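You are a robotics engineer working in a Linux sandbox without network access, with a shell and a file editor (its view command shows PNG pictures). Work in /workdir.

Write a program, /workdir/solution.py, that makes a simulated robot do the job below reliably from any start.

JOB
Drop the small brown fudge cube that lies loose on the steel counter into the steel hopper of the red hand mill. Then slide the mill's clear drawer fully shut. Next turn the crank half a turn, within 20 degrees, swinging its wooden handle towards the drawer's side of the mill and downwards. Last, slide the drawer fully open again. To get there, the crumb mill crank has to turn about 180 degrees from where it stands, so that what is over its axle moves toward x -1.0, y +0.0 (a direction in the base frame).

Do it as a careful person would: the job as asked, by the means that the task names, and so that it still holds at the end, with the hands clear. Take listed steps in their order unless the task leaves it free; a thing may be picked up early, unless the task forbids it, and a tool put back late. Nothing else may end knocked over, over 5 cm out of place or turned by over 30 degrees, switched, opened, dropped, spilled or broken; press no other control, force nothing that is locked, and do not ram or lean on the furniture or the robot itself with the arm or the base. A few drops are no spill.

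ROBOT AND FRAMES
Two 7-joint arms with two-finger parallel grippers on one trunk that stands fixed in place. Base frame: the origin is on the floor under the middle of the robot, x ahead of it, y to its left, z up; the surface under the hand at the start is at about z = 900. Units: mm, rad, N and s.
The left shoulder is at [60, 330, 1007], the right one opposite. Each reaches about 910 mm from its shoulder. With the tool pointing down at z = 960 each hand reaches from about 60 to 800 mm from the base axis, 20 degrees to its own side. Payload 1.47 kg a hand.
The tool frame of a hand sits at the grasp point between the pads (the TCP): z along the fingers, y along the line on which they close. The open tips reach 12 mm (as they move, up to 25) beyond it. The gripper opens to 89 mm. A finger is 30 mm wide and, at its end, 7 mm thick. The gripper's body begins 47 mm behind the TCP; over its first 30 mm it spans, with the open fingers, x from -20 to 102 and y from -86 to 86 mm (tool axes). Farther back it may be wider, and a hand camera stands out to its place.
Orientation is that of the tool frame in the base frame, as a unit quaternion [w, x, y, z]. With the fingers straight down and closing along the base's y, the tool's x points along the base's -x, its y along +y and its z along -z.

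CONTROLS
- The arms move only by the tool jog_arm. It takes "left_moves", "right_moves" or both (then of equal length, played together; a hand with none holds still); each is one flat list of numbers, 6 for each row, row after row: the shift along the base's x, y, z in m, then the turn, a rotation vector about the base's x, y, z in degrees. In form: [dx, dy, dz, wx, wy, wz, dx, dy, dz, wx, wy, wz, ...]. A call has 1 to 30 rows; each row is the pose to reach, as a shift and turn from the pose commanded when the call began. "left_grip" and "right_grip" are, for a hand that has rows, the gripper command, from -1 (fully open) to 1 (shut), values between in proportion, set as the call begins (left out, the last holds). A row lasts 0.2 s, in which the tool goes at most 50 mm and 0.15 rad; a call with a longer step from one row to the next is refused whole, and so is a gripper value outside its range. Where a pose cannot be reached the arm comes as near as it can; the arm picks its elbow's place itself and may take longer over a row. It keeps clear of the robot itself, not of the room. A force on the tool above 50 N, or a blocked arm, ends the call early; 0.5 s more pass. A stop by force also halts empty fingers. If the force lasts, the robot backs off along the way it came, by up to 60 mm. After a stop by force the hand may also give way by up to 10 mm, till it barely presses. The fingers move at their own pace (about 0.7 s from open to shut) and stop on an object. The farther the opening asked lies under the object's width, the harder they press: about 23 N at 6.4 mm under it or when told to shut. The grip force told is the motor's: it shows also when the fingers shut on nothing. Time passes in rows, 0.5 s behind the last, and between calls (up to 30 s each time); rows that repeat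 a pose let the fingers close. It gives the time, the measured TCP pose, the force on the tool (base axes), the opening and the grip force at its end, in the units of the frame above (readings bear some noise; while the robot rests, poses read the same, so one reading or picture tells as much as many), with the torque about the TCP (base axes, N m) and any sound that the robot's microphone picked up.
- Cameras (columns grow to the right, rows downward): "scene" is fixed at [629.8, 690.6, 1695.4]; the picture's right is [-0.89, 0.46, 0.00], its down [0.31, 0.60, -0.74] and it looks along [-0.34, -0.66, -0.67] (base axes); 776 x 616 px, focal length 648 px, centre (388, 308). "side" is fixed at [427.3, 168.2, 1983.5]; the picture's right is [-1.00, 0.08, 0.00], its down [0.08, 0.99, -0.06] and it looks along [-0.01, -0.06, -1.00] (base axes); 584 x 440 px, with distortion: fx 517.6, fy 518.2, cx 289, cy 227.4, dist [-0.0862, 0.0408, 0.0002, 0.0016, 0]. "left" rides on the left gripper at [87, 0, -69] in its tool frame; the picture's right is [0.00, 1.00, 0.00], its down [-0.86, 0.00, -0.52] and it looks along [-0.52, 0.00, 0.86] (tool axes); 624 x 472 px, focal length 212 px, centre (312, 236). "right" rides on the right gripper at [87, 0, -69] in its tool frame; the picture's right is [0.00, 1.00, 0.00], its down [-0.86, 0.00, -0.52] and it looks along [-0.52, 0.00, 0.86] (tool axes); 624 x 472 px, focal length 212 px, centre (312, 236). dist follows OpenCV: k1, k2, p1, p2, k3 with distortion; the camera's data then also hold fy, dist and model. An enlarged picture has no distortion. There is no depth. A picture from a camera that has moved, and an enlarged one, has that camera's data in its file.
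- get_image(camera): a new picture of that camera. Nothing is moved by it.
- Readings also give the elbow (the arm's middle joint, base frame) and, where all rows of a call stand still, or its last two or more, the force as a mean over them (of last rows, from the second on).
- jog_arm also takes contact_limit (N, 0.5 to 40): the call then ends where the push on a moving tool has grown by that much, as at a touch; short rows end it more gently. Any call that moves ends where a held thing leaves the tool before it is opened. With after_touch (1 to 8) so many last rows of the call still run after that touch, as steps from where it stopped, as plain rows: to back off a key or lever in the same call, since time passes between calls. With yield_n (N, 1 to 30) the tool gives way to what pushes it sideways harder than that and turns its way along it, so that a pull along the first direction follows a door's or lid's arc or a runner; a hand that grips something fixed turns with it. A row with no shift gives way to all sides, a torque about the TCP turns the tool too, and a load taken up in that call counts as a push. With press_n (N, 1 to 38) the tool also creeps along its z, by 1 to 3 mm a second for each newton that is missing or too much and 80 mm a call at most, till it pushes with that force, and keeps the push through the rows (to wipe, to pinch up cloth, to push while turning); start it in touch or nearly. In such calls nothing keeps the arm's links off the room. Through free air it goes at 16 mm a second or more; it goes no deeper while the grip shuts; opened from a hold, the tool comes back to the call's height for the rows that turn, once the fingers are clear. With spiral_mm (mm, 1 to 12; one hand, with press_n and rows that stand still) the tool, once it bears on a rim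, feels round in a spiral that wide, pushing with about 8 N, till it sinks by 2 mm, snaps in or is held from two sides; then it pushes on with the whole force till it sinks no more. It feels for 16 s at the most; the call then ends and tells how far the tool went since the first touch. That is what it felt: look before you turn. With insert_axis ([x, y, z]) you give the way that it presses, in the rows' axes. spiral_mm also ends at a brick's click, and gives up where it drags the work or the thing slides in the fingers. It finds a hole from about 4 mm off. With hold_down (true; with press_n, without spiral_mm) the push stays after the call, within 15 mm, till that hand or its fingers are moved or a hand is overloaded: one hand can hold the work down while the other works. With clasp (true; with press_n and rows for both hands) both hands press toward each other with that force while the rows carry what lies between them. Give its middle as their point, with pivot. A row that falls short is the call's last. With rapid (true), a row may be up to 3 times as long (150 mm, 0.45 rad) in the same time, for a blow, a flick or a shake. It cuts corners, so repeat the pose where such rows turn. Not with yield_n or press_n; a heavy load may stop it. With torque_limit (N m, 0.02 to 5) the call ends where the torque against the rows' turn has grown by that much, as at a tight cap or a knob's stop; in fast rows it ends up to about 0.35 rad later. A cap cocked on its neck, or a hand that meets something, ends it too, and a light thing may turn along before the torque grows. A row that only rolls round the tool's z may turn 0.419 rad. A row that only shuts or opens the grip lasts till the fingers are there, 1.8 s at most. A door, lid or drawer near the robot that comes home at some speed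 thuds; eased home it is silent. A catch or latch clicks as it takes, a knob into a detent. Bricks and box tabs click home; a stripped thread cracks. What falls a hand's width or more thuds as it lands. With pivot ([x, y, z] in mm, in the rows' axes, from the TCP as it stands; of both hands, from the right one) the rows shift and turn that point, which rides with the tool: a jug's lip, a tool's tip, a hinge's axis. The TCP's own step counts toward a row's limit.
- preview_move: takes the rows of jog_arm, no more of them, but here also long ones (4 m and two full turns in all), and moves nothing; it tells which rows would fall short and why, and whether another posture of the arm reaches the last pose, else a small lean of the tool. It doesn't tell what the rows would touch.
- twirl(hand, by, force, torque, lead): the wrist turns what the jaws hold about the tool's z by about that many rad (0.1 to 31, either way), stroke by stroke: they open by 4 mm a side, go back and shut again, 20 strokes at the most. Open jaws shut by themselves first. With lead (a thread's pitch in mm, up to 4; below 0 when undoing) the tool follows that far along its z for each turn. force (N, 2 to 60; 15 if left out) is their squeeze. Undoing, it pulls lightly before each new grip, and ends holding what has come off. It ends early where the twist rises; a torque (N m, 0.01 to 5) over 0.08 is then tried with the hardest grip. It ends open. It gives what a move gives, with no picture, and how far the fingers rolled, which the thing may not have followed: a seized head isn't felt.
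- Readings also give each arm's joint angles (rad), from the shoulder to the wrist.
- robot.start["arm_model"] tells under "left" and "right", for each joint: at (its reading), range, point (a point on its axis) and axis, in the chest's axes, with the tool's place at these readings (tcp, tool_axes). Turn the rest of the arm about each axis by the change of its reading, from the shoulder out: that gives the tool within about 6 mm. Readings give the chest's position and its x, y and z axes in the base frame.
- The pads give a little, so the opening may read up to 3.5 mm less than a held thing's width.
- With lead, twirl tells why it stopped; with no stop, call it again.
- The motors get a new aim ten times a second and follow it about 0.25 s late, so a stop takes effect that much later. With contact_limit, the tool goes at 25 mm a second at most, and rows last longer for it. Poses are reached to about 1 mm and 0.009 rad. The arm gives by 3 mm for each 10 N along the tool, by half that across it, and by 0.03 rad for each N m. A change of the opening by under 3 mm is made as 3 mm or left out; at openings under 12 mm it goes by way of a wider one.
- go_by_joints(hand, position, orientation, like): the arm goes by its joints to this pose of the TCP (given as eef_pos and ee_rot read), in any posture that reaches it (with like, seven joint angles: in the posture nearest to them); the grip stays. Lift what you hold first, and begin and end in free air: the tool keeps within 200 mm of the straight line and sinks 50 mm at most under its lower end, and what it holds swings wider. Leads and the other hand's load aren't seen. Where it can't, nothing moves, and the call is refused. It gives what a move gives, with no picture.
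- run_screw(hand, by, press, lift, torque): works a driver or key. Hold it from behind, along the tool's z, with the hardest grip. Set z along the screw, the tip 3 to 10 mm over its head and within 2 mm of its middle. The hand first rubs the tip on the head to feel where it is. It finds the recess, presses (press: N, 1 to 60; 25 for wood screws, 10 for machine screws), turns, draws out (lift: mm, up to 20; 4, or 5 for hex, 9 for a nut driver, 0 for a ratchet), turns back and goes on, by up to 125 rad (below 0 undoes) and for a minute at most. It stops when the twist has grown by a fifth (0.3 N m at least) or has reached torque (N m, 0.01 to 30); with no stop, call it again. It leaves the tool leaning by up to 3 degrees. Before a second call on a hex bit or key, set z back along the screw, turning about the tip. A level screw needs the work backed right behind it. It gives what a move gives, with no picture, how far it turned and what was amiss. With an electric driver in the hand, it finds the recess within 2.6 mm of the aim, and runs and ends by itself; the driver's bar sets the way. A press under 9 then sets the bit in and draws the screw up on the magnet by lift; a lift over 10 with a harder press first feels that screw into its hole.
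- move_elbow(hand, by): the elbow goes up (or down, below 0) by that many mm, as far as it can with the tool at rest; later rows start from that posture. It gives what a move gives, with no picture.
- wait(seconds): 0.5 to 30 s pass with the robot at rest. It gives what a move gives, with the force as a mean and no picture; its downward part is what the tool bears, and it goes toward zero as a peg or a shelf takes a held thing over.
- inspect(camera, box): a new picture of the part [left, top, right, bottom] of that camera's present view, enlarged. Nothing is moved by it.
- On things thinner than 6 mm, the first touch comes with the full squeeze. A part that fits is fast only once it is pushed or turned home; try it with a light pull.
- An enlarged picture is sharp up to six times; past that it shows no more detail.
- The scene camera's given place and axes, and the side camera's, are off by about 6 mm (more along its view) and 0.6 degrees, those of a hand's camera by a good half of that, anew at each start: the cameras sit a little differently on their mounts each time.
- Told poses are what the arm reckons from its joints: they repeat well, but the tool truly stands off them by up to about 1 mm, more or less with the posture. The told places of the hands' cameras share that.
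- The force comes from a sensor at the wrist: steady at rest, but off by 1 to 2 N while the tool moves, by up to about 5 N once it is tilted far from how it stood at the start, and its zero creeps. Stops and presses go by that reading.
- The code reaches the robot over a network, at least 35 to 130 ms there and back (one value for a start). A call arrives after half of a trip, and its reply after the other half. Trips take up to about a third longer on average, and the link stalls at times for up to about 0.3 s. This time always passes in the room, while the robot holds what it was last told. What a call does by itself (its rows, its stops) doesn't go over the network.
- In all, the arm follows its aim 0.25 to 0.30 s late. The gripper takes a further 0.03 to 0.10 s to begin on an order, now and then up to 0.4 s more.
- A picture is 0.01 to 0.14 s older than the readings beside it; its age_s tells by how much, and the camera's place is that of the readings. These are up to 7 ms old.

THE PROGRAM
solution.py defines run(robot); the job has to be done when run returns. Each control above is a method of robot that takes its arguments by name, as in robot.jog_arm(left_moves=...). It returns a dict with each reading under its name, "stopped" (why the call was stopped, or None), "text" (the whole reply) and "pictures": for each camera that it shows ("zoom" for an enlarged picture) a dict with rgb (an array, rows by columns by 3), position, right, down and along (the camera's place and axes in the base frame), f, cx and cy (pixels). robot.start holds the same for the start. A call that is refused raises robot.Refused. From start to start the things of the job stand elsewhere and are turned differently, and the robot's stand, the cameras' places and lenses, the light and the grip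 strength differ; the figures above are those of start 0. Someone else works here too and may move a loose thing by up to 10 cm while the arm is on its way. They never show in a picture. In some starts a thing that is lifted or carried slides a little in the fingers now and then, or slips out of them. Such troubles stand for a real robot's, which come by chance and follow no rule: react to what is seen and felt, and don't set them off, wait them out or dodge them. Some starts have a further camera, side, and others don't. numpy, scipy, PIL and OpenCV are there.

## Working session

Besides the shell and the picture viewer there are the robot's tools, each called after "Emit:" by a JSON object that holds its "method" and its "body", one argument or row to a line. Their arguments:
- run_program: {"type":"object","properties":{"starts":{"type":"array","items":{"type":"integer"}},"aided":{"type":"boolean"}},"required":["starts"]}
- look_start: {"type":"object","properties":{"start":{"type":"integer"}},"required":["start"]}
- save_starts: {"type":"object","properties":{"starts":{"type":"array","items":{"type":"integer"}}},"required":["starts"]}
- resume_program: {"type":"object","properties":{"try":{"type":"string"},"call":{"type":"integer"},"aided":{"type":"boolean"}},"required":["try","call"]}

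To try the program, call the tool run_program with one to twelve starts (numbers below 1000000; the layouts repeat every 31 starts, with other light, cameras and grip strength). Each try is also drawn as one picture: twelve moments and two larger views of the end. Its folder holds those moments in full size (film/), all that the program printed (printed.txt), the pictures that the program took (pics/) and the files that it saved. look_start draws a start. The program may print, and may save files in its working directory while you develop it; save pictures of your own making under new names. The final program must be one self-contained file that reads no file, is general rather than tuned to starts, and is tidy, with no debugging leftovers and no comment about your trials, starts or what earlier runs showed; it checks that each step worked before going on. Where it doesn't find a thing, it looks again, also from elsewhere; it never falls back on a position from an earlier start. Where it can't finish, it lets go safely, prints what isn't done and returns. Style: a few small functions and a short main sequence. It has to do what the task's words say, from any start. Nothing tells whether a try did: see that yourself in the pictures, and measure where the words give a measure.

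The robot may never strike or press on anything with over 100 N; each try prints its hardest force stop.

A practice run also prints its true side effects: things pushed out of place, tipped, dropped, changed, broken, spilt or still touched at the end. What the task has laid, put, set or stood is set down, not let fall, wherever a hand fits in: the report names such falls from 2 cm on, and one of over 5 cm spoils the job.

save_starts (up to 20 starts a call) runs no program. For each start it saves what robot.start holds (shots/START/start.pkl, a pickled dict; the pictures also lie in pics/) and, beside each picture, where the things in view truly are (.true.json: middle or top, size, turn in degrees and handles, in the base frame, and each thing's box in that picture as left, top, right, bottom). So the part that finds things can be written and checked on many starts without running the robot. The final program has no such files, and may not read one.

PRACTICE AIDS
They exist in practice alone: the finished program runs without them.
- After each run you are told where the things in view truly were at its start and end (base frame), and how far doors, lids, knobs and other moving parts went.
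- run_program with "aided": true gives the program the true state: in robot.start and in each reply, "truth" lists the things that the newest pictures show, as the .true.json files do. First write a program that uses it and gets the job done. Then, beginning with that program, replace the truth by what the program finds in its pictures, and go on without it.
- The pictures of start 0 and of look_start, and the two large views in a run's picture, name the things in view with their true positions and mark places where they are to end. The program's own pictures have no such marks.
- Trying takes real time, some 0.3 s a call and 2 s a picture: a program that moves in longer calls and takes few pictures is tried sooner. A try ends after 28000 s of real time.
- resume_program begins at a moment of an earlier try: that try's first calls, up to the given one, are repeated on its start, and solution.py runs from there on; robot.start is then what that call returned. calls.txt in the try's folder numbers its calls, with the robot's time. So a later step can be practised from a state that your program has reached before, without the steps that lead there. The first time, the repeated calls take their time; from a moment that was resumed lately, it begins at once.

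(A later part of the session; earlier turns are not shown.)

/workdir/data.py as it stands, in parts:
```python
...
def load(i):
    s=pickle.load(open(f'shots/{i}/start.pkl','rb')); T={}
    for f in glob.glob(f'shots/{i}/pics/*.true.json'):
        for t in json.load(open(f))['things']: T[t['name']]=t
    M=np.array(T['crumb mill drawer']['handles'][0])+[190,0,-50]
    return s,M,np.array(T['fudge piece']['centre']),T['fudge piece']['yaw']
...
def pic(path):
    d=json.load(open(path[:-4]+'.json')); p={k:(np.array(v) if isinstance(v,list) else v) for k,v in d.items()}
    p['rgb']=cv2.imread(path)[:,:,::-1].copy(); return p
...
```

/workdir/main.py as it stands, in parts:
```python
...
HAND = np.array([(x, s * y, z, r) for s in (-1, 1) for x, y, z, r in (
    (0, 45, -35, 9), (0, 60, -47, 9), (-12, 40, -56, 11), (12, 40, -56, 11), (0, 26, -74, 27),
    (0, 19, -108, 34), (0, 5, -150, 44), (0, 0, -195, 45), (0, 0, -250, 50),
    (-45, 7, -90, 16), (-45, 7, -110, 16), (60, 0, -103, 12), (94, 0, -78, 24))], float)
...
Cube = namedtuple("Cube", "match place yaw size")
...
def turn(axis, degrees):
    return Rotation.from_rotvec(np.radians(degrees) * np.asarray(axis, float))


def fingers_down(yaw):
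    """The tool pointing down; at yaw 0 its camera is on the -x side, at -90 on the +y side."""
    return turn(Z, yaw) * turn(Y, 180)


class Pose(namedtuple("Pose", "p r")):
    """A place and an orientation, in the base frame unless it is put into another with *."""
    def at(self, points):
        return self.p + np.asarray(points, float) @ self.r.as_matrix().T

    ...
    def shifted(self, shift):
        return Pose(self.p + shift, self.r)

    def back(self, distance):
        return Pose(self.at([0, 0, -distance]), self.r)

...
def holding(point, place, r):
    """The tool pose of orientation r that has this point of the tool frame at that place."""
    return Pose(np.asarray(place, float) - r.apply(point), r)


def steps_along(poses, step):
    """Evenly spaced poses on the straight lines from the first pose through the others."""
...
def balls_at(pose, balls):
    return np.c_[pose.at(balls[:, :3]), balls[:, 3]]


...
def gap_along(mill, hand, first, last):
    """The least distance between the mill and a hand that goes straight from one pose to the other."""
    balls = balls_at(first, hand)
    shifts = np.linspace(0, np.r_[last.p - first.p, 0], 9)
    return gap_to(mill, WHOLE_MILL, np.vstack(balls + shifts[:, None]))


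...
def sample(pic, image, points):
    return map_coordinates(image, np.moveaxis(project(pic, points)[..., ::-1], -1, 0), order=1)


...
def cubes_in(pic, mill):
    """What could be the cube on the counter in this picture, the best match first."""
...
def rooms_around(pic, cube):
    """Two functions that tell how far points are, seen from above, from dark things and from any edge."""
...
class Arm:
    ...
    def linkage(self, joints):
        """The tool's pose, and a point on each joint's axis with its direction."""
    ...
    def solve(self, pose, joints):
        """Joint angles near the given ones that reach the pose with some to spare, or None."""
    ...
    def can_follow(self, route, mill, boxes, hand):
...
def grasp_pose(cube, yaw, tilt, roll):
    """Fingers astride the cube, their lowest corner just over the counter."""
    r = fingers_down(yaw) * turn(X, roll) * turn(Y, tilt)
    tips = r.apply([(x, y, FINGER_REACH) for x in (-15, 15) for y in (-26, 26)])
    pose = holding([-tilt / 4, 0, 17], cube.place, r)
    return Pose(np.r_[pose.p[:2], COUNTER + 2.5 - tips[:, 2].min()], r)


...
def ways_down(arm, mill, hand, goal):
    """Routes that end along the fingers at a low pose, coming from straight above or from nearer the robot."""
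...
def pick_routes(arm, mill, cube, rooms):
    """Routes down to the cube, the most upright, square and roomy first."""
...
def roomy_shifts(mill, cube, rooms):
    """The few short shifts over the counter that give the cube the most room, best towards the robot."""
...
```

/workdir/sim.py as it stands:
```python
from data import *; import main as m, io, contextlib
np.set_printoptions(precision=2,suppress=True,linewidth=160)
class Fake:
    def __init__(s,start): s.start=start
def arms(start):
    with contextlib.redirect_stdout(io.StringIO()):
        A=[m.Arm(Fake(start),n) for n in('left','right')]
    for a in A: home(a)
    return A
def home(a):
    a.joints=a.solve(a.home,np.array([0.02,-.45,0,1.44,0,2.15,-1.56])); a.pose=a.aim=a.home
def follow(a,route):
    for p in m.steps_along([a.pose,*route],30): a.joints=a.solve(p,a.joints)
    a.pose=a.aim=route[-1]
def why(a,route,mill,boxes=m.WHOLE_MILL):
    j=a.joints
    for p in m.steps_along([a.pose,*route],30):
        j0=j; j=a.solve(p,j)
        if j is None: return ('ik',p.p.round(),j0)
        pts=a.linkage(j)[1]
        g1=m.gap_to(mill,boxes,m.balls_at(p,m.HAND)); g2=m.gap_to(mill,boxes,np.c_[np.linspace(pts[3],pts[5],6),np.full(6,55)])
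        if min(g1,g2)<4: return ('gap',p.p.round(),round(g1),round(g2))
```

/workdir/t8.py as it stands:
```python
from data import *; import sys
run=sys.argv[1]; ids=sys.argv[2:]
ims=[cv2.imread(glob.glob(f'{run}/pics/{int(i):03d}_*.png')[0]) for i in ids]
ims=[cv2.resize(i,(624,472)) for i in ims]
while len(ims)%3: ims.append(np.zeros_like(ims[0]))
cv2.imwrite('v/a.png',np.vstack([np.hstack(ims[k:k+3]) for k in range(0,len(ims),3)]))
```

```bash
cd /workdir && python t8.py runs/031_start22 0 5 10 15 >/dev/null; cat t12.py data.py; python - <<'E'
import cv2,numpy as np
a=cv2.imread('/workdir/runs/031_start22/pics/010_zoom.png'); print(a.shape)
b=cv2.imread('/workdir/runs/031_start22/pics/015_scene.png'); c=cv2.imread('/workdir/runs/031_start22/pics/000_side.png')
h=600
f=lambda i:cv2.resize(i,(int(i.shape[1]*h/i.shape[0]),h),interpolation=cv2.INTER_CUBIC)
cv2.imwrite('/workdir/v/a.png',np.hstack([f(a),f(b[250:616,0:450])]))
E
```

```text
from sim import *; import time, sys
from multiprocessing import Pool
m.dev=lambda *a:None
s=load(0)[0]
free=[lambda p: np.full(len(p),100.)]*2
def plan(M,F,yaw):
    L,R=arms(s); mill=m.Pose(np.array(M,float),m.turn(m.Z,0)); cube=m.Cube(1,np.array(F,float),yaw%90,(22,22,16)); t=time.time(); out='none'
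    for a in sorted((L,R),key=lambda a:np.linalg.norm(F-a.points[0])):
        if a.choose(([a.pose.raised(),*route[1:]] for route in m.carry_routes(a,mill,1)),mill):
            r=a.choose(m.pick_routes(a,mill,cube,free),mill)
            if r:
                follow(a,r[:-1]); c=a.choose(m.carry_routes(a,mill,np.sign(F[1]-M[1])),mill)
                y=r[-1].r.apply(m.Y); sk=(np.degrees(np.arctan2(y[1],y[0]))-yaw+45)%90-45
                out=f"{a.name} z{r[-1].r.apply(m.Z)} x{r[-1].r.apply(m.X)} roll{np.degrees(np.arcsin(y[2])):.0f} skew{sk:.0f} carry {c and c[-1].r.apply(m.Z)}"; break
    if out=='none':
        for a in sorted((L,R),key=lambda a:np.linalg.norm(F-a.points[0])):
            r=a.choose(m.drag_routes(a,mill,cube,free),mill,True)
            if r: out=f"DRAG {a.name} z{r[-1].r.apply(m.Z)} away{(r[-1].p-r[-2].p).round()}"; break
    return f"{np.array(M[:2])} {(np.array(F)-M)[:2].round()} {yaw%90:.0f} {out} {time.time()-t:.1f}s"
if __name__=='__main__':
    jobs=[load(i)[1:] for i in range(21)]
    with Pool(4) as p:
        for r in p.starmap(plan,jobs): print(r)
import pickle, json, glob, numpy as np
def load(i):
    s=pickle.load(open(f'shots/{i}/start.pkl','rb')); T={}
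    for f in glob.glob(f'shots/{i}/pics/*.true.json'):
        for t in json.load(open(f))['things']: T[t['name']]=t
    M=np.array(T['crumb mill drawer']['handles'][0])+[190,0,-50]
    return s,M,np.array(T['fudge piece']['centre']),T['fudge piece']['yaw']
import cv2, os
def pic(path):
    d=json.load(open(path[:-4]+'.json')); p={k:(np.array(v) if isinstance(v,list) else v) for k,v in d.items()}
    p['rgb']=cv2.imread(path)[:,:,::-1].copy(); return p
def zooms(run): return [(f[-12:-9],pic(f)) for f in sorted(glob.glob(f'{run}/pics/*_zoom.png'))]
(472, 624, 3)
```

View /workdir/v/a.png

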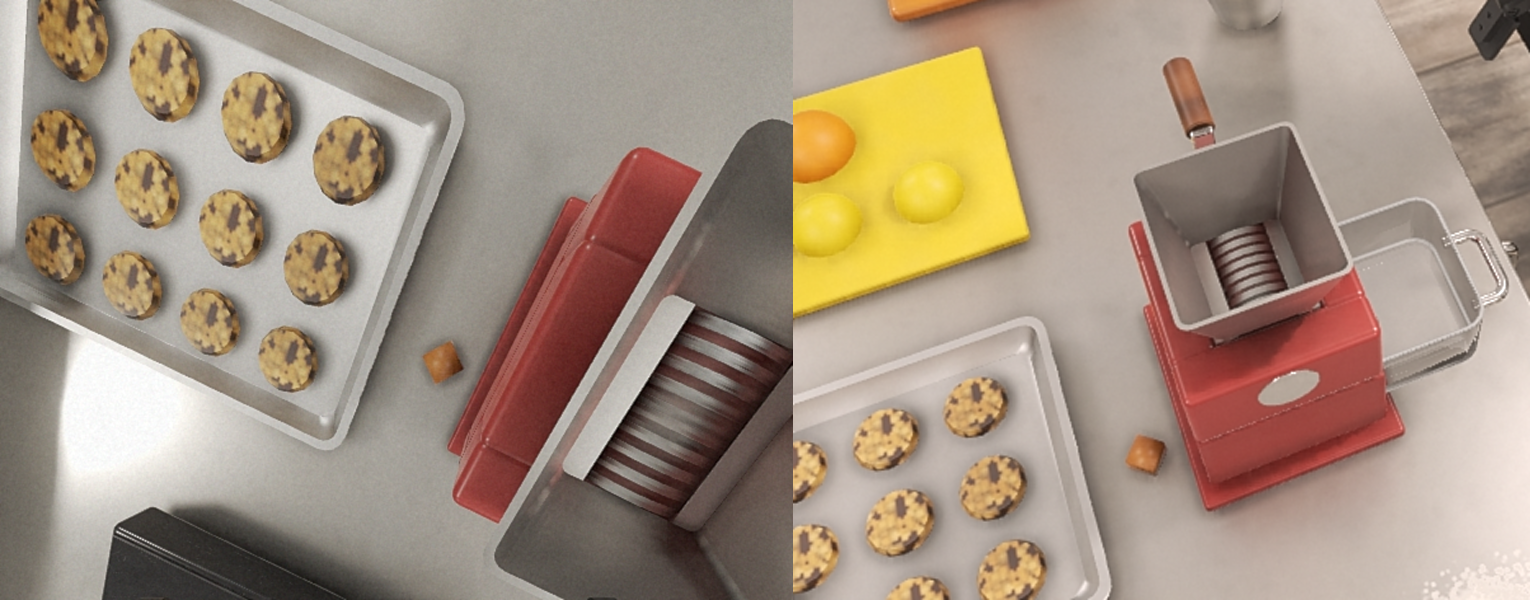

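```bash
cd /workdir && cat > t20.py <<'E'
from t12 import *
from itertools import product
from collections import Counter
X,Y,Z=np.eye(3)
L,R=arms(s); a=L
print(a.points, a.axes, a.ranges, a.model_angles)
# wrist reach against elbow angle
for e in (0.2,0.3,0.4,0.5,0.6,0.8,1.0):
    j=a.joints.copy(); j[3]=e; t,p,ax=a.linkage(j); print(e, np.linalg.norm(p[5]-a.points[0]).round(), np.linalg.norm(p[5]-a.points[1]).round(), np.linalg.norm(t.back(247).p-a.points[0]).round())
mill=m.Pose(np.array([580,120,900.]),m.turn(Z,0)); cube=m.Cube(1,np.array([689,152,908.]),51,(22,22,16))
C=Counter(); ok=[]
for yaw,skew,tilt,roll in product(range(0,360,90),(0,-16,16,-32,32,45),range(-60,71,10),range(-30,31,10)):
    g=m.grasp_pose(cube,cube.yaw+yaw+skew,tilt,roll)
    gap=m.gap_along(mill,m.OPEN_HAND,g.back(85),g)
    if gap<=3: C['gap']+=1; continue
    if (g.at(m.HAND[:,:3])[:,2]-m.HAND[:,3]).min()<915: C['low']+=1; continue
    w=[np.linalg.norm(p.back(247).p-a.points[0]) for p in (g,g.back(85))]
    if max(w)>715: C['reach']+=1; 
    if max(w)<730: ok.append((yaw,skew,tilt,roll,round(gap),np.round(w),g.r.apply(Z),g.r.apply(X)))
print(C,len(ok))
for o in ok: print(*o)
E
python t20.py
```

```text
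[[  60.   330.  1007. ]
 [  60.   330.  1007. ]
 [ -13.8  428.8 1272.8]
 [  21.1  396.2 1294.6]
 [ 182.3  263.  1576.7]
 [ 182.3  263.  1576.7]
 [ 239.2  212.8 1479.7]] [[ 0.    0.   -1.  ]
 [ 0.8   0.6   0.  ]
 [ 0.25 -0.34 -0.91]
 [ 0.7   0.71 -0.07]
 [-0.57  0.5  -0.65]
 [ 0.66  0.75  0.  ]
 [-0.   -0.    1.  ]] [[-3.05  3.05]
 [-2.02  2.06]
 [-3.05  3.05]
 [-0.05  3.16]
 [-3.05  3.05]
 [-1.66  3.11]
 [-3.05  3.05]] [ 0.93 -0.43 -0.16  1.29 -0.09  2.28 -2.42]
0.2 646.0 646.0 705.0
0.3 648.0 648.0 705.0
0.4 649.0 649.0 704.0
0.5 648.0 648.0 701.0
0.6 646.0 646.0 696.0
0.8 636.0 636.0 681.0
1.0 620.0 620.0 659.0
Counter({'gap': 1786, 'reach': 348, 'low': 216}) 4
90 0 10 -30 11 [694. 725.] [-0.17 -0.49 -0.85] [ 0.82 -0.55  0.15]
90 16 10 -30 6 [657. 678.] [-0.03 -0.52 -0.85] [ 0.94 -0.3   0.15]
270 0 -10 30 11 [694. 725.] [-0.17 -0.49 -0.85] [-0.82  0.55 -0.15]
270 16 -10 30 6 [657. 678.] [-0.03 -0.52 -0.85] [-0.94  0.3  -0.15]
```

```bash
cd /workdir && cat > t21.py <<'E'
from t12 import *
from itertools import product
from collections import Counter
X,Y,Z=np.eye(3)
L,R=arms(s); a=L
mill=m.Pose(np.array([580,120,900.]),m.turn(Z,0)); cube=m.Cube(1,np.array([689,152,908.]),51,(22,22,16))
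P=pic('runs/031_start22/pics/010_zoom.png')
c=m.cubes_in(P,mill)[0]; print(c); rooms=m.rooms_around(P,c)
print([x.round() for x in m.roomy_shifts(mill,c,rooms)])
away=45*Y
C=Counter(); ok=[]
for lean,bearing,yaw in product(range(0,71,10),range(0,360,15),range(0,360,15)):
    r=m.turn(Z,bearing)*m.turn(Y,lean)*m.fingers_down(yaw)
    lowest=np.sign(r.inv().apply(-Z).round(2))*[15,7,24]
    over=m.holding(lowest,cube.place+16*Z,r); touch=over.shifted(-8*Z)
    gap=min(m.gap_along(mill,m.SHUT_HAND,touch,end) for end in (over.back(85),touch.shifted(away)))
    if gap<=4: C['gap']+=1; continue
    w=[np.linalg.norm(p.back(247).p-a.points[0]) for p in (over,over.back(85))]
    if max(w)>715: C['reach']+=1; continue
    # any posture at all
    j=a.joints
    for p in m.steps_along([a.pose,over.back(85),over,over.shifted(away)],30):
        j=a.solve(p,j)
        if j is None: break
    if j is None: C['ik']+=1; res='ik'
    else:
        _,points,axes=a.linkage(j)
        res='free'; C['free']+=1
        rt=[[*w_,over.shifted(away)] for w_ in m.ways_down(a,mill,m.SHUT_HAND,over)]
        res+=f' ways{len(rt)} '+str([a.can_follow(x,mill,m.BODY,m.HAND) for x in rt])
        ok.append((lean,bearing,yaw,round(gap),np.round(w),r.apply(Z),r.apply(X),res))
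print(C,len(ok))
for o in ok[::max(1,len(ok)//50)]: print(*o)
E
python t21.py
```

```text
Cube(match=np.float64(0.9438728458069606), place=array([696.01, 151.03, 908.  ]), yaw=48, size=(22, 22, 16))
[array([ 0., 45.,  0.]), array([ -0., -45.,   0.]), array([ 23., -39.,   0.]), array([23., 39.,  0.]), array([-22.,  39.,   0.])]
Counter({'gap': 3617, 'reach': 939, 'free': 29, 'ik': 23}) 29
40 75 105 6 [673. 703.] [-0.17 -0.62 -0.77] [ 0.98 -0.06 -0.17] free ways1 [False]
40 90 60 7 [652. 670.] [-0.   -0.64 -0.77] [ 0.87 -0.38  0.32] free ways1 [False]
40 90 75 13 [655. 672.] [-0.   -0.64 -0.77] [ 0.97 -0.2   0.17] free ways1 [False]
40 90 90 6 [642. 660.] [-0.   -0.64 -0.77] [ 1. -0.  0.] free ways1 [False]
50 75 105 10 [676. 707.] [-0.2  -0.74 -0.64] [ 0.98 -0.09 -0.2 ] free ways1 [False]
50 75 120 12 [679. 710.] [-0.2  -0.74 -0.64] [ 0.92  0.09 -0.38] free ways1 [False]
50 90 60 7 [647. 663.] [-0.   -0.77 -0.64] [ 0.87 -0.32  0.38] free ways1 [False]
50 90 75 19 [650. 666.] [-0.   -0.77 -0.64] [ 0.97 -0.17  0.2 ] free ways1 [False]
50 90 90 14 [637. 653.] [-0.   -0.77 -0.64] [ 1. -0.  0.] free ways2 [False, True]
50 90 105 7 [625. 641.] [-0.   -0.77 -0.64] [ 0.97  0.17 -0.2 ] free ways1 [True]
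50 105 75 6 [598. 598.] [ 0.2  -0.74 -0.64] [0.98 0.09 0.2 ] free ways1 [True]
60 90 60 8 [644. 659.] [-0.   -0.87 -0.5 ] [ 0.87 -0.25  0.43] free ways2 [False, True]
60 90 75 19 [647. 662.] [-0.   -0.87 -0.5 ] [ 0.97 -0.13  0.22] free ways2 [False, False]
60 90 90 16 [634. 650.] [-0.   -0.87 -0.5 ] [ 1. -0.  0.] free ways2 [False, False]
60 90 105 7 [622. 637.] [-0.   -0.87 -0.5 ] [ 0.97  0.13 -0.22] free ways2 [False, False]
60 90 120 8 [625. 641.] [-0.   -0.87 -0.5 ] [ 0.87  0.25 -0.43] free ways2 [True, True]
60 90 135 9 [629. 644.] [-0.   -0.87 -0.5 ] [ 0.71  0.35 -0.61] free ways2 [False, False]
60 90 150 4 [633. 649.] [-0.   -0.87 -0.5 ] [ 0.5   0.43 -0.75] free ways2 [False, False]
60 105 75 7 [587. 584.] [ 0.22 -0.84 -0.5 ] [0.97 0.12 0.22] free ways2 [False, False]
60 105 90 5 [574. 571.] [ 0.22 -0.84 -0.5 ] [0.97 0.26 0.  ] free ways2 [False, False]
70 90 60 10 [643. 658.] [-0.   -0.94 -0.34] [ 0.87 -0.17  0.47] free ways2 [False, False]
70 90 75 24 [646. 661.] [-0.   -0.94 -0.34] [ 0.97 -0.09  0.24] free ways2 [False, False]
70 90 90 16 [634. 649.] [-0.   -0.94 -0.34] [ 1. -0.  0.] free ways2 [False, False]
70 90 105 7 [621. 637.] [-0.   -0.94 -0.34] [ 0.97  0.09 -0.24] free ways2 [False, False]
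70 90 120 7 [624. 640.] [-0.   -0.94 -0.34] [ 0.87  0.17 -0.47] free ways2 [False, False]
70 90 135 8 [628. 644.] [-0.   -0.94 -0.34] [ 0.71  0.24 -0.66] free ways2 [False, False]
70 90 150 7 [632. 648.] [-0.   -0.94 -0.34] [ 0.5   0.3  -0.81] free ways2 [False, False]
70 105 75 9 [581. 576.] [ 0.24 -0.91 -0.34] [0.96 0.16 0.24] free ways2 [False, False]
70 105 90 7 [568. 563.] [ 0.24 -0.91 -0.34] [0.97 0.26 0.  ] free ways2 [False, False]
```

```bash
cd /workdir && cat > t22.py <<'E'
from sim import *
# top-down re-projections of the fixed cameras at two heights, in the mill's frame
M=np.array([580,120,900.]); out=[]
for name,h in (('015_scene',0),('015_scene',55),('010_zoom',55)):
    P=pic(f'runs/031_start22/pics/{name}.png')
    xs=np.arange(400,-200,-1.); ys=np.arange(450,-150,-1.)
    G=np.stack(np.meshgrid(xs,ys,[h],indexing='ij'),-1)[:,:,0]+M
    im=np.dstack([m.sample(P,P['rgb'][:,:,k].astype(float),G) for k in (2,1,0)]).astype('uint8').copy()
    for k in range(0,600,50):
        cv2.line(im,(k,0),(k,600),(0,255,0),1); cv2.line(im,(0,k),(600,k),(0,255,0),1)
        cv2.putText(im,str(450-k),(k+2,12),0,0.4,(255,0,0)); cv2.putText(im,str(400-k),(2,k-2),0,0.4,(255,0,0))
    out.append(im)
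cv2.imwrite('v/a.png',np.hstack(out))
E
python t22.py; cat shots/0/pics/*scene*.true.json | head -c 2500
```

```text
{"time_s": 0.0, "things": [{"name": "fudge piece", "centre": [360.0, 363.0, 908.0], "size": [22.0, 22.0, 16.0], "yaw": 171.0, "tilt": 0, "foot_top_z": [900.0, 916.0], "box": [453, 539, 476, 565]}, {"name": "crumb mill hopper", "top": [530.0, 120.0, 1065.0], "size": [80.0, 70.0], "yaw": -90.0}, {"name": "crumb mill drawer", "centre": [426.0, 120.0, 939.0], "handles": [[340.0, 120.0, 950.0]], "moves": "slides", "axis": [-1.0, 0.0, 0.0], "now": 90.0, "shut_open": [0.0, 90.0], "box": [316, 363, 403, 465]}, {"name": "crumb mill crank", "centre": [530.0, 107.0, 1036.0], "handles": [[530.0, -15.0, 1100.0]], "moves": "turns", "axis": [0.0, -1.0, 0.0], "pivot": [530.0, 30.0, 1030.0], "now": 0.0, "shut_open": [0.0, 360.0], "box": [215, 285, 294, 423]}, {"name": "crumb mill", "centre": [530.0, 120.0, 1017.0], "size": [180.0, 160.0, 235.0], "yaw": -90.0, "tilt": 0, "foot_top_z": [900.0, 1135.0], "box": [196, 305, 351, 534]}]}
```

View /workdir/v/a.png

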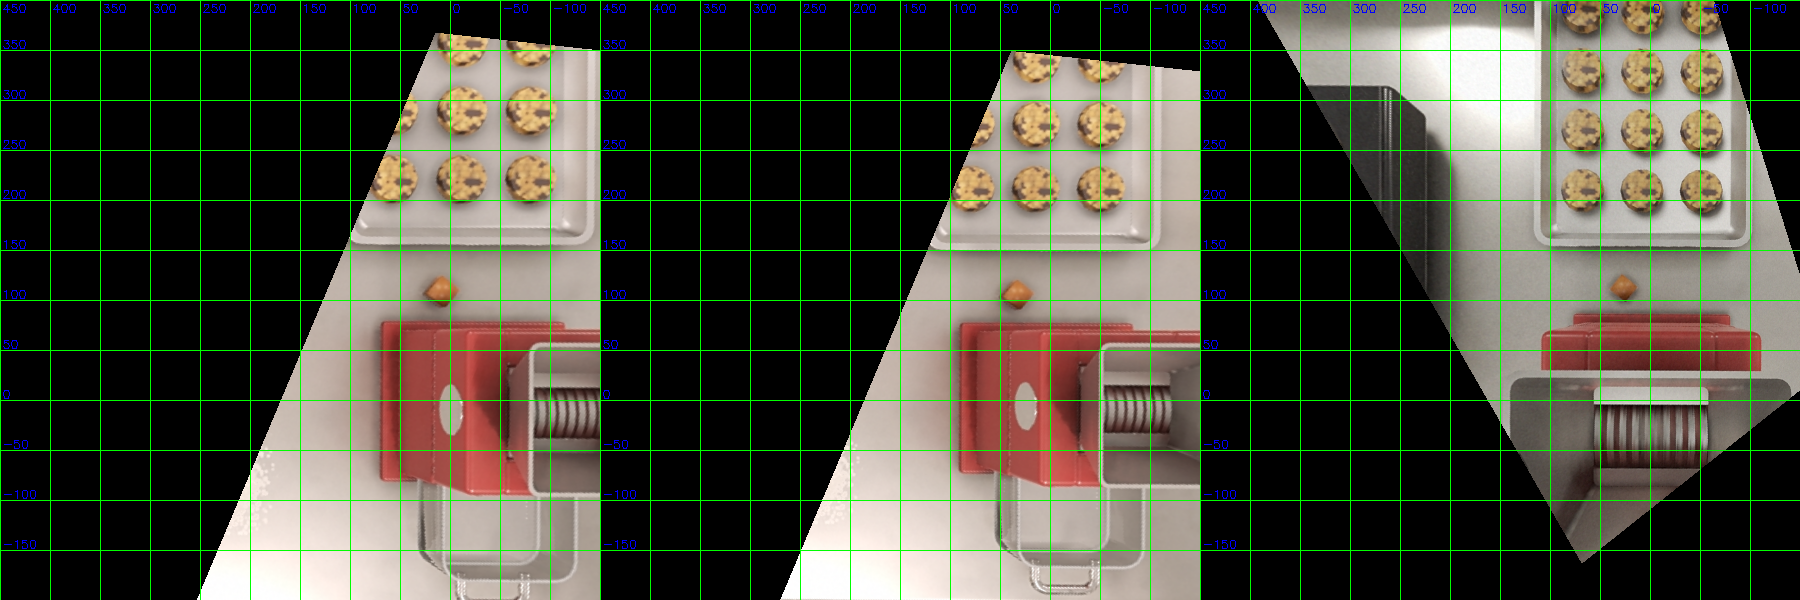

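```bash
cd /workdir && sed -n 1,62p runs/031_start21/calls.txt | tr '\n' ';'; ls runs/031_start21/pics/*.png | xargs -n1 basename | tr '\n' ' '; grep -n 'DEV' main.py; cat rep.py
```

```text
1 2.0 s go_by_joints;2 3.9 s go_by_joints;3 6.4 s jog_arm;4 6.5 s inspect;5 7.9 s jog_arm;6 9.6 s go_by_joints;7 11.5 s jog_arm;8 11.6 s inspect;9 17.0 s jog_arm;10 17.3 s inspect;11 21.4 s jog_arm;12 23.1 s jog_arm;13 25.8 s go_by_joints;14 28.3 s jog_arm;15 28.4 s inspect;16 29.5 s jog_arm;17 31.2 s go_by_joints;18 33.8 s jog_arm;19 33.9 s inspect;20 33.9 s get_image;21 34.0 s get_image;22 34.1 s get_image;23 36.7 s jog_arm;24 36.7 s inspect;25 42.3 s jog_arm;26 42.4 s inspect;27 46.9 s jog_arm;28 48.8 s jog_arm;29 51.0 s go_by_joints;30 53.5 s jog_arm;31 53.6 s inspect;32 54.7 s jog_arm;33 56.3 s go_by_joints;34 59.6 s jog_arm;35 59.7 s inspect;36 59.8 s get_image;37 59.9 s get_image;38 59.9 s get_image;39 63.3 s jog_arm;40 63.4 s inspect;41 66.8 s jog_arm;42 71.0 s jog_arm;43 74.1 s jog_arm;44 77.2 s jog_arm;45 78.4 s jog_arm;46 80.4 s jog_arm;47 82.4 s go_by_joints;48 85.0 s jog_arm;49 85.0 s inspect;50 86.1 s jog_arm;51 87.9 s go_by_joints;52 91.2 s jog_arm;53 91.3 s inspect;54 91.4 s get_image;55 91.5 s get_image;56 91.5 s get_image;57 94.3 s jog_arm;58 94.4 s inspect;59 98.5 s jog_arm;60 98.5 s inspect;61 103.6 s jog_arm;62 105.4 s jog_arm;000_left.png 000_right.png 000_scene.png 000_side.png 005_zoom.png 010_zoom.png 013_zoom.png 020_zoom.png 025_zoom.png 026_scene.png 027_left.png 028_right.png 030_zoom.png 033_zoom.png 039_zoom.png 044_zoom.png 046_scene.png 047_left.png 048_right.png 050_zoom.png 062_zoom.png 068_zoom.png 069_scene.png 070_left.png 071_right.png 073_zoom.png 076_zoom.png 090_zoom.png 093_zoom.png 108_zoom.png 111_zoom.png 121_zoom.png 124_zoom.png 15:def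 dev(*a): print(*a, file=open("log.txt", "a"))  # DEV
218:    dev("mill", np.round(sorted(fits)[::-1][:1], 2).tolist())  # DEV
252:    dev("cubes", [(round(float(c.match), 2), c.place.round().tolist(), c.yaw, c.size[1]) for c in sorted(cubes, key=lambda c: -c.match)[:3]])  # DEV
259:    dev("hopper", sample(pic, brown(pic, 0.36), floor).sum())  # DEV
273:    dev("crank", round(match, 2), angle)  # DEV
314:        dev("  ", self.name[0], reply["t"], self.pose.p, "F", reply[f"{self.name}_ft_force"], "w", self.width, self.squeeze, "q", self.joints.round(2), (reply["stopped"] or "")[:90])  # DEV
568:        dev("touch", round(touches[-1], 1))  # DEV
664:        dev("drag", arm.name, over.p.round(1), over.r.apply(Z).round(2), over.r.apply(X).round(2), (aside.p - over.p).round())  # DEV
690:        dev("grasp", arm.name, grasp.p.round(1), grasp.r.apply(Z).round(2), grasp.r.apply(X).round(2))  # DEV
707:        dev("carry", inside.p.round(1), inside.r.apply(Z).round(2), inside.r.apply(X).round(2))  # DEV
732:        dev("drawer miss", round(miss, 1))  # DEV
781:            dev(f"!! {step.__name__}: {trouble}")  # DEV
import sys,glob,re,os
for d in sorted(glob.glob(f'runs/{sys.argv[1]}_*'),key=lambda d:int(d.split('start')[1])):
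    if len(sys.argv)>2 and d.split('start')[1] not in sys.argv[2:]: continue
    print('==',d); prev=''; out=[]
    for l in open(d+'/log.txt'):
        l=l.rstrip()
        if l.startswith('  '):
            w=re.search(r' w (\S+) (\S+)',l); F=re.search(r'F (\[.*?\])',l).group(1)
            if 'stopped in' in l and not abs(float(w.group(1))-25)<1: out.append('\n  STOP '+l[3:40]+F+l[l.index('stopped in'):][:75]+'\n')
            elif 10<float(w.group(1))<24 : out.append(f'w{w.group(1)}/{w.group(2)}')
            elif float(w.group(1))<1 and max(map(abs,eval(F)))>2.5: out.append('F'+F.replace(' ',''))
        elif l.startswith('!!'): out.append('\n  '+l+'\n')
        elif l.startswith('cubes'): out.append('c'+' '.join(re.findall(r'\((0\.\d+),',l)[:2]))
        elif l.startswith('mill'): out.append('m'+l[7:11])
        else: out.append(re.sub(r'\s+',' ',l))
    print(' | '.join(out))
```

```bash
cd /workdir && python t8.py runs/031_start21 10 13 30 33 50 76 && cp main.py solution.py
```

```text
(no output)
```

View /workdir/v/a.png

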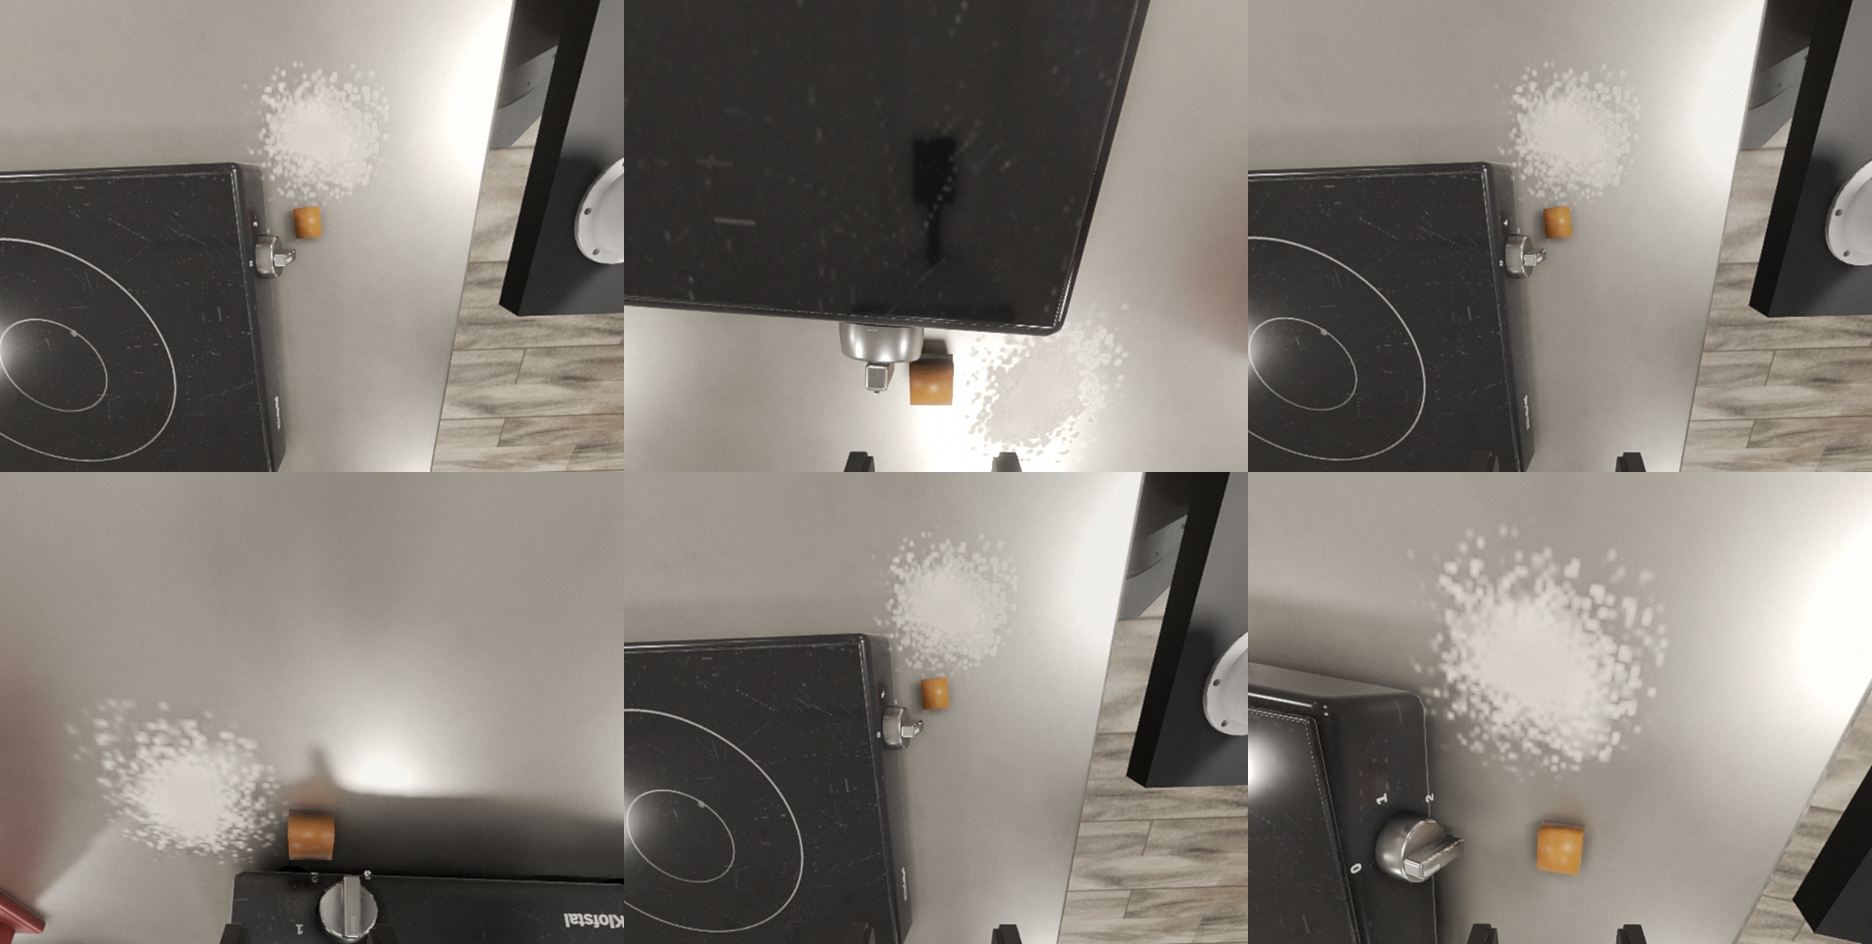

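Emit:
{"method": "run_program", "body": {
  "starts": [21,30]
}}

```text
start 21: the program ran to its end; ended at 205 s after 109 calls; force stops 0; side effects: none; picture: runs/032_start21/film.png
truly, at the start (base frame, mm): fudge piece middle [460.0, 318.0, 908.0], turned 93.0 degrees; crumb mill hopper top [530.0, 20.0, 1065.0], turned -90.0 degrees; crumb mill drawer middle [426.0, 20.0, 939.0], slid to 90.0 (shut 0.0, open 90.0); crumb mill crank middle [530.0, 6.0, 1036.0], turned to 0.0 degrees (shut 0.0, open 360.0); crumb mill middle [530.0, 20.0, 1017.0], turned -90.0 degrees
truly, at the end (base frame, mm): fudge piece middle [552.0, 5.0, 1072.0], turned -126.0 degrees; crumb mill hopper top [530.0, 20.0, 1065.0], turned -90.0 degrees; crumb mill drawer middle [426.0, 20.0, 939.0], slid to 90.0 (shut 0.0, open 90.0); crumb mill crank middle [530.0, 6.0, 1024.0], turned to 184.3 degrees (shut 0.0, open 360.0); juice beaker middle [428.0, -350.0, 937.0], turned 180.0 degrees; induction plate heat dial middle [489.0, 340.0, 937.0], turned to 209.8 degrees (shut 210.0, open 0.0); citrus press lever middle [665.0, -540.0, 1280.0], turned to 80.0 degrees (shut 80.0, open 0.0)
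truly, parts that move: crumb mill drawer slides from 0 (shut) to 90 (open) mm: 90 at the start, -0 to 90 on the way, 90 at the end; crumb mill crank turns from 0 (shut) to 360 (open) degrees: 0 at the start, 0 to 184.3 on the way, 184.3 at the end; induction plate heat dial turns from 210 (shut) to 0 (open) degrees: 210 at the start, 209.8 to 210 on the way, 209.8 at the end; citrus press lever turns from 80 (shut) to 0 (open) degrees: 80 at the start, 80 to 80 on the way, 80 at the end; sugar cupboard door turns from 0 (shut) to 110 (open) degrees: 0 at the start, 0 to 0 on the way, 0 at the end; whisk drawer slides from 0 (shut) to 595 (open) mm: 0 at the start, 0 to 0 on the way, 0 at the end
feed_hopper: the left arm was stopped on its way
feed_hopper: the left arm was stopped on its way
feed_hopper: the cube could not be taken where it lay, and was drawn aside
Done.

start 30: the program ran to its end; ended at 165 s after 75 calls; force stops 0; side effects: none; picture: runs/032_start30/film.png
truly, at the start (base frame, mm): fudge piece middle [406.0, 145.0, 908.0], turned 107.0 degrees; crumb mill hopper top [580.0, 70.0, 1065.0], turned -90.0 degrees; crumb mill drawer middle [476.0, 70.0, 939.0], slid to 90.0 (shut 0.0, open 90.0); crumb mill crank middle [580.0, 56.0, 1036.0], turned to 0.0 degrees (shut 0.0, open 360.0)
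truly, at the end (base frame, mm): fudge piece middle [561.0, 47.0, 1070.0], turned 141.0 degrees; crumb mill hopper top [580.0, 70.0, 1065.0], turned -90.0 degrees; crumb mill drawer middle [476.0, 70.0, 939.0], slid to 90.0 (shut 0.0, open 90.0); crumb mill crank middle [580.0, 56.0, 1024.0], turned to 182.2 degrees (shut 0.0, open 360.0); juice beaker middle [478.0, -300.0, 937.0], turned 180.0 degrees; induction plate heat dial middle [539.0, 390.0, 937.0], turned to 210.0 degrees (shut 210.0, open 0.0); citrus press lever middle [715.0, -490.0, 1280.0], turned to 80.0 degrees (shut 80.0, open 0.0)
truly, parts that move: crumb mill drawer slides from 0 (shut) to 90 (open) mm: 90 at the start, -0 to 90 on the way, 90 at the end; crumb mill crank turns from 0 (shut) to 360 (open) degrees: 0 at the start, 0 to 182.2 on the way, 182.2 at the end; induction plate heat dial turns from 210 (shut) to 0 (open) degrees: 210 at the start, 210 to 210 on the way, 210 at the end; citrus press lever turns from 80 (shut) to 0 (open) degrees: 80 at the start, 80 to 80 on the way, 80 at the end; sugar cupboard door turns from 0 (shut) to 110 (open) degrees: 0 at the start, 0 to 0 on the way, 0 at the end; whisk drawer slides from 0 (shut) to 595 (open) mm: 0 at the start, 0 to 0 on the way, 0 at the end
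feed_hopper: the cube could not be taken where it lay, and was drawn aside
Done.
```

```bash
cd /workdir && python rep.py 032 && cat > t23.py <<'E'
from sim import *; import sys
m.dev=lambda *a:None
def maps(path,M):
    P=pic(path); mill=m.Pose(np.array(M,float),m.turn(m.Z,0)); c=m.cubes_in(P,mill)[0]; rooms=m.rooms_around(P,c)
    g=np.arange(100,-100,-.5); G=np.stack(np.meshgrid(g,g,[-8],indexing='ij'),-1)[:,:,0]+c.place
    im=np.dstack([m.sample(P,P['rgb'][:,:,k].astype(float),G) for k in (2,1,0)]).astype('uint8').copy()
    o=im.copy()
    o[rooms[1](G.reshape(-1,3)).reshape(400,400)<.5]=(0,255,0)
    o[rooms[0](G.reshape(-1,3)).reshape(400,400)<.5]=(255,0,0)
    return np.hstack([im,o]),c,rooms,mill
if __name__=='__main__':
    im,c,rooms,mill=maps('runs/031_start21/pics/010_zoom.png',[530,20,900]); print(c, pic('runs/031_start21/pics/010_zoom.png')['position'])
    im2=maps('runs/031_start22/pics/010_zoom.png',[580,120,900])[0]
    cv2.imwrite('v/a.png',np.hstack([im,im2]))
    L,R=arms(load(0)[0])
    for k,rt in zip(range(8),m.pick_routes(L,mill,c,rooms)):
        g=rt[-1]; balls=m.balls_at(g,m.OPEN_HAND)
        lows=(balls[balls[:,2]-balls[:,3]<900+h] for h in (75,58))
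        print(g.r.apply(m.Z),g.r.apply(m.X),[round((room(l[:,:3])-l[:,3]).min()) for room,l in zip(rooms,lows)])
E
python t23.py
```

```text
== runs/032_start21
m0.33 | c0.82 0.52 | c0.79 0.68 | c0.78 0.67 | c0.94 | grasp left [461. 316.6 926.5] [-0. -0. -1.] [ 1. 0.07 -0. ] | c0.74 | carry [ 530.4 15.7 1119.4] [ 0.22 -0.14 -0.97] [ 0.97 -0.05 0.22] | 
  STOP l 20.9 [459.9 318.6 962.5] F [-0.2, -[-0.2, -0.2, -0.1]stopped in row 12 (left hand): the force on the tool changed by as much as 
 | 
  !! feed_hopper: the left arm was stopped on its way
 | m0.34 | hopper 23 | c0.84 0.56 | c0.66 0.52 | c | c0.95 | grasp left [459.1 316.8 930.8] [ 0.5 0.03 -0.87] [-0.86 -0.06 -0.5 ] | c0.88 | carry [ 530.1 16. 1119.4] [ 0.22 -0.14 -0.97] [ 0.42 -0.88 0.22] | 
  STOP l 47.9 [449.1 316.4 948. ] F [-0.6, 0[-0.6, 0.5, -0.3]stopped in row 15 (left hand): the force on the tool changed by as much as 
 | 
  !! feed_hopper: the left arm was stopped on its way
 | m0.33 | hopper 21 | c0.82 0.64 | c0.66 0.55 | c | c0.92 | drag left [460.6 317.6 948. ] [ 0. 0. -1.] [-0.87 -0.5 -0. ] [-39. 22. 0.] | 
  STOP l 73.3 [460.7 317.4 940.7] F [0.3, 0.[0.3, 0.3, 0.6]stopped in row 12 (left hand): the force on the tool changed by as much as 
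 | F[1.2,0.1,2.7] | 
  !! feed_hopper: the cube could not be taken where it lay, and was drawn aside
 | m0.34 | hopper 21 | c0.89 0.57 | c0.61 0.55 | c | c0.91 | grasp left [422.6 338.1 930.7] [ 0.17 0. -0.98] [-0. -1. -0.] | c0.9 | carry [ 530.3 15.6 1119.4] [ 0.22 -0.14 -0.97] [ 0.42 -0.88 0.22] | w22.3/5.7 | w22.0/5.3 | w22.0/5.4 | hopper 727 | m0.34 | touch -3.5 | touch -4.0 | drawer miss -4.0 | m0.34 | crank 0.81 4 | crank 0.75 184 | m0.34 | touch 0.8 | touch -0.1 | drawer miss -0.1
== runs/032_start30
m0.35 | c0.85 0.26 | c0.7 0.6 | c0.83 0.71 | c0.93 | drag left [411.7 148.4 951.6] [ 0.43 -0.25 -0.87] [0.81 0.53 0.25] [ 0. 45. 0.] | 
  !! feed_hopper: the cube could not be taken where it lay, and was drawn aside
 | m0.36 | c0.89 0.31 | c0.89 | c0.54 | c0.94 | grasp left [473. 196.4 930.7] [ 0.05 -0.17 -0.98] [ 0.96 0.28 -0. ] | c0.83 | carry [ 575.6 67.3 1119.4] [ 0.23 -0.12 -0.97] [0.97 0.07 0.22] | w22.8/4.3 | w22.8/4.5 | w22.8/4.3 | hopper 728 | m0.36 | touch 0.9 | touch 0.3 | drawer miss 0.3 | m0.35 | crank 0.83 2 | crank 0.81 180 | m0.35 | touch 0.5 | touch -0.6 | drawer miss -0.6
Cube(match=np.float64(0.9459117116072099), place=array([460.93, 316.51, 908.  ]), yaw=4, size=(22, 22, 16)) [ 459.   290.3 1260.3]
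[ 0.  0. -1.] [-1.   -0.07 -0.  ] [15, -5]
[ 0.  0. -1.] [-1.   -0.07 -0.  ] [15, -5]
[-0. -0. -1.] [ 1.    0.07 -0.  ] [15, -5]
[-0. -0. -1.] [ 1.    0.07 -0.  ] [15, -5]
[ 0.17  0.01 -0.98] [-0.98 -0.07 -0.17] [23, -3]
[ 0.17  0.01 -0.98] [-0.98 -0.07 -0.17] [23, -3]
[ 0.17  0.01 -0.98] [0.98 0.07 0.17] [23, -3]
[ 0.17  0.01 -0.98] [0.98 0.07 0.17] [23, -3]
```

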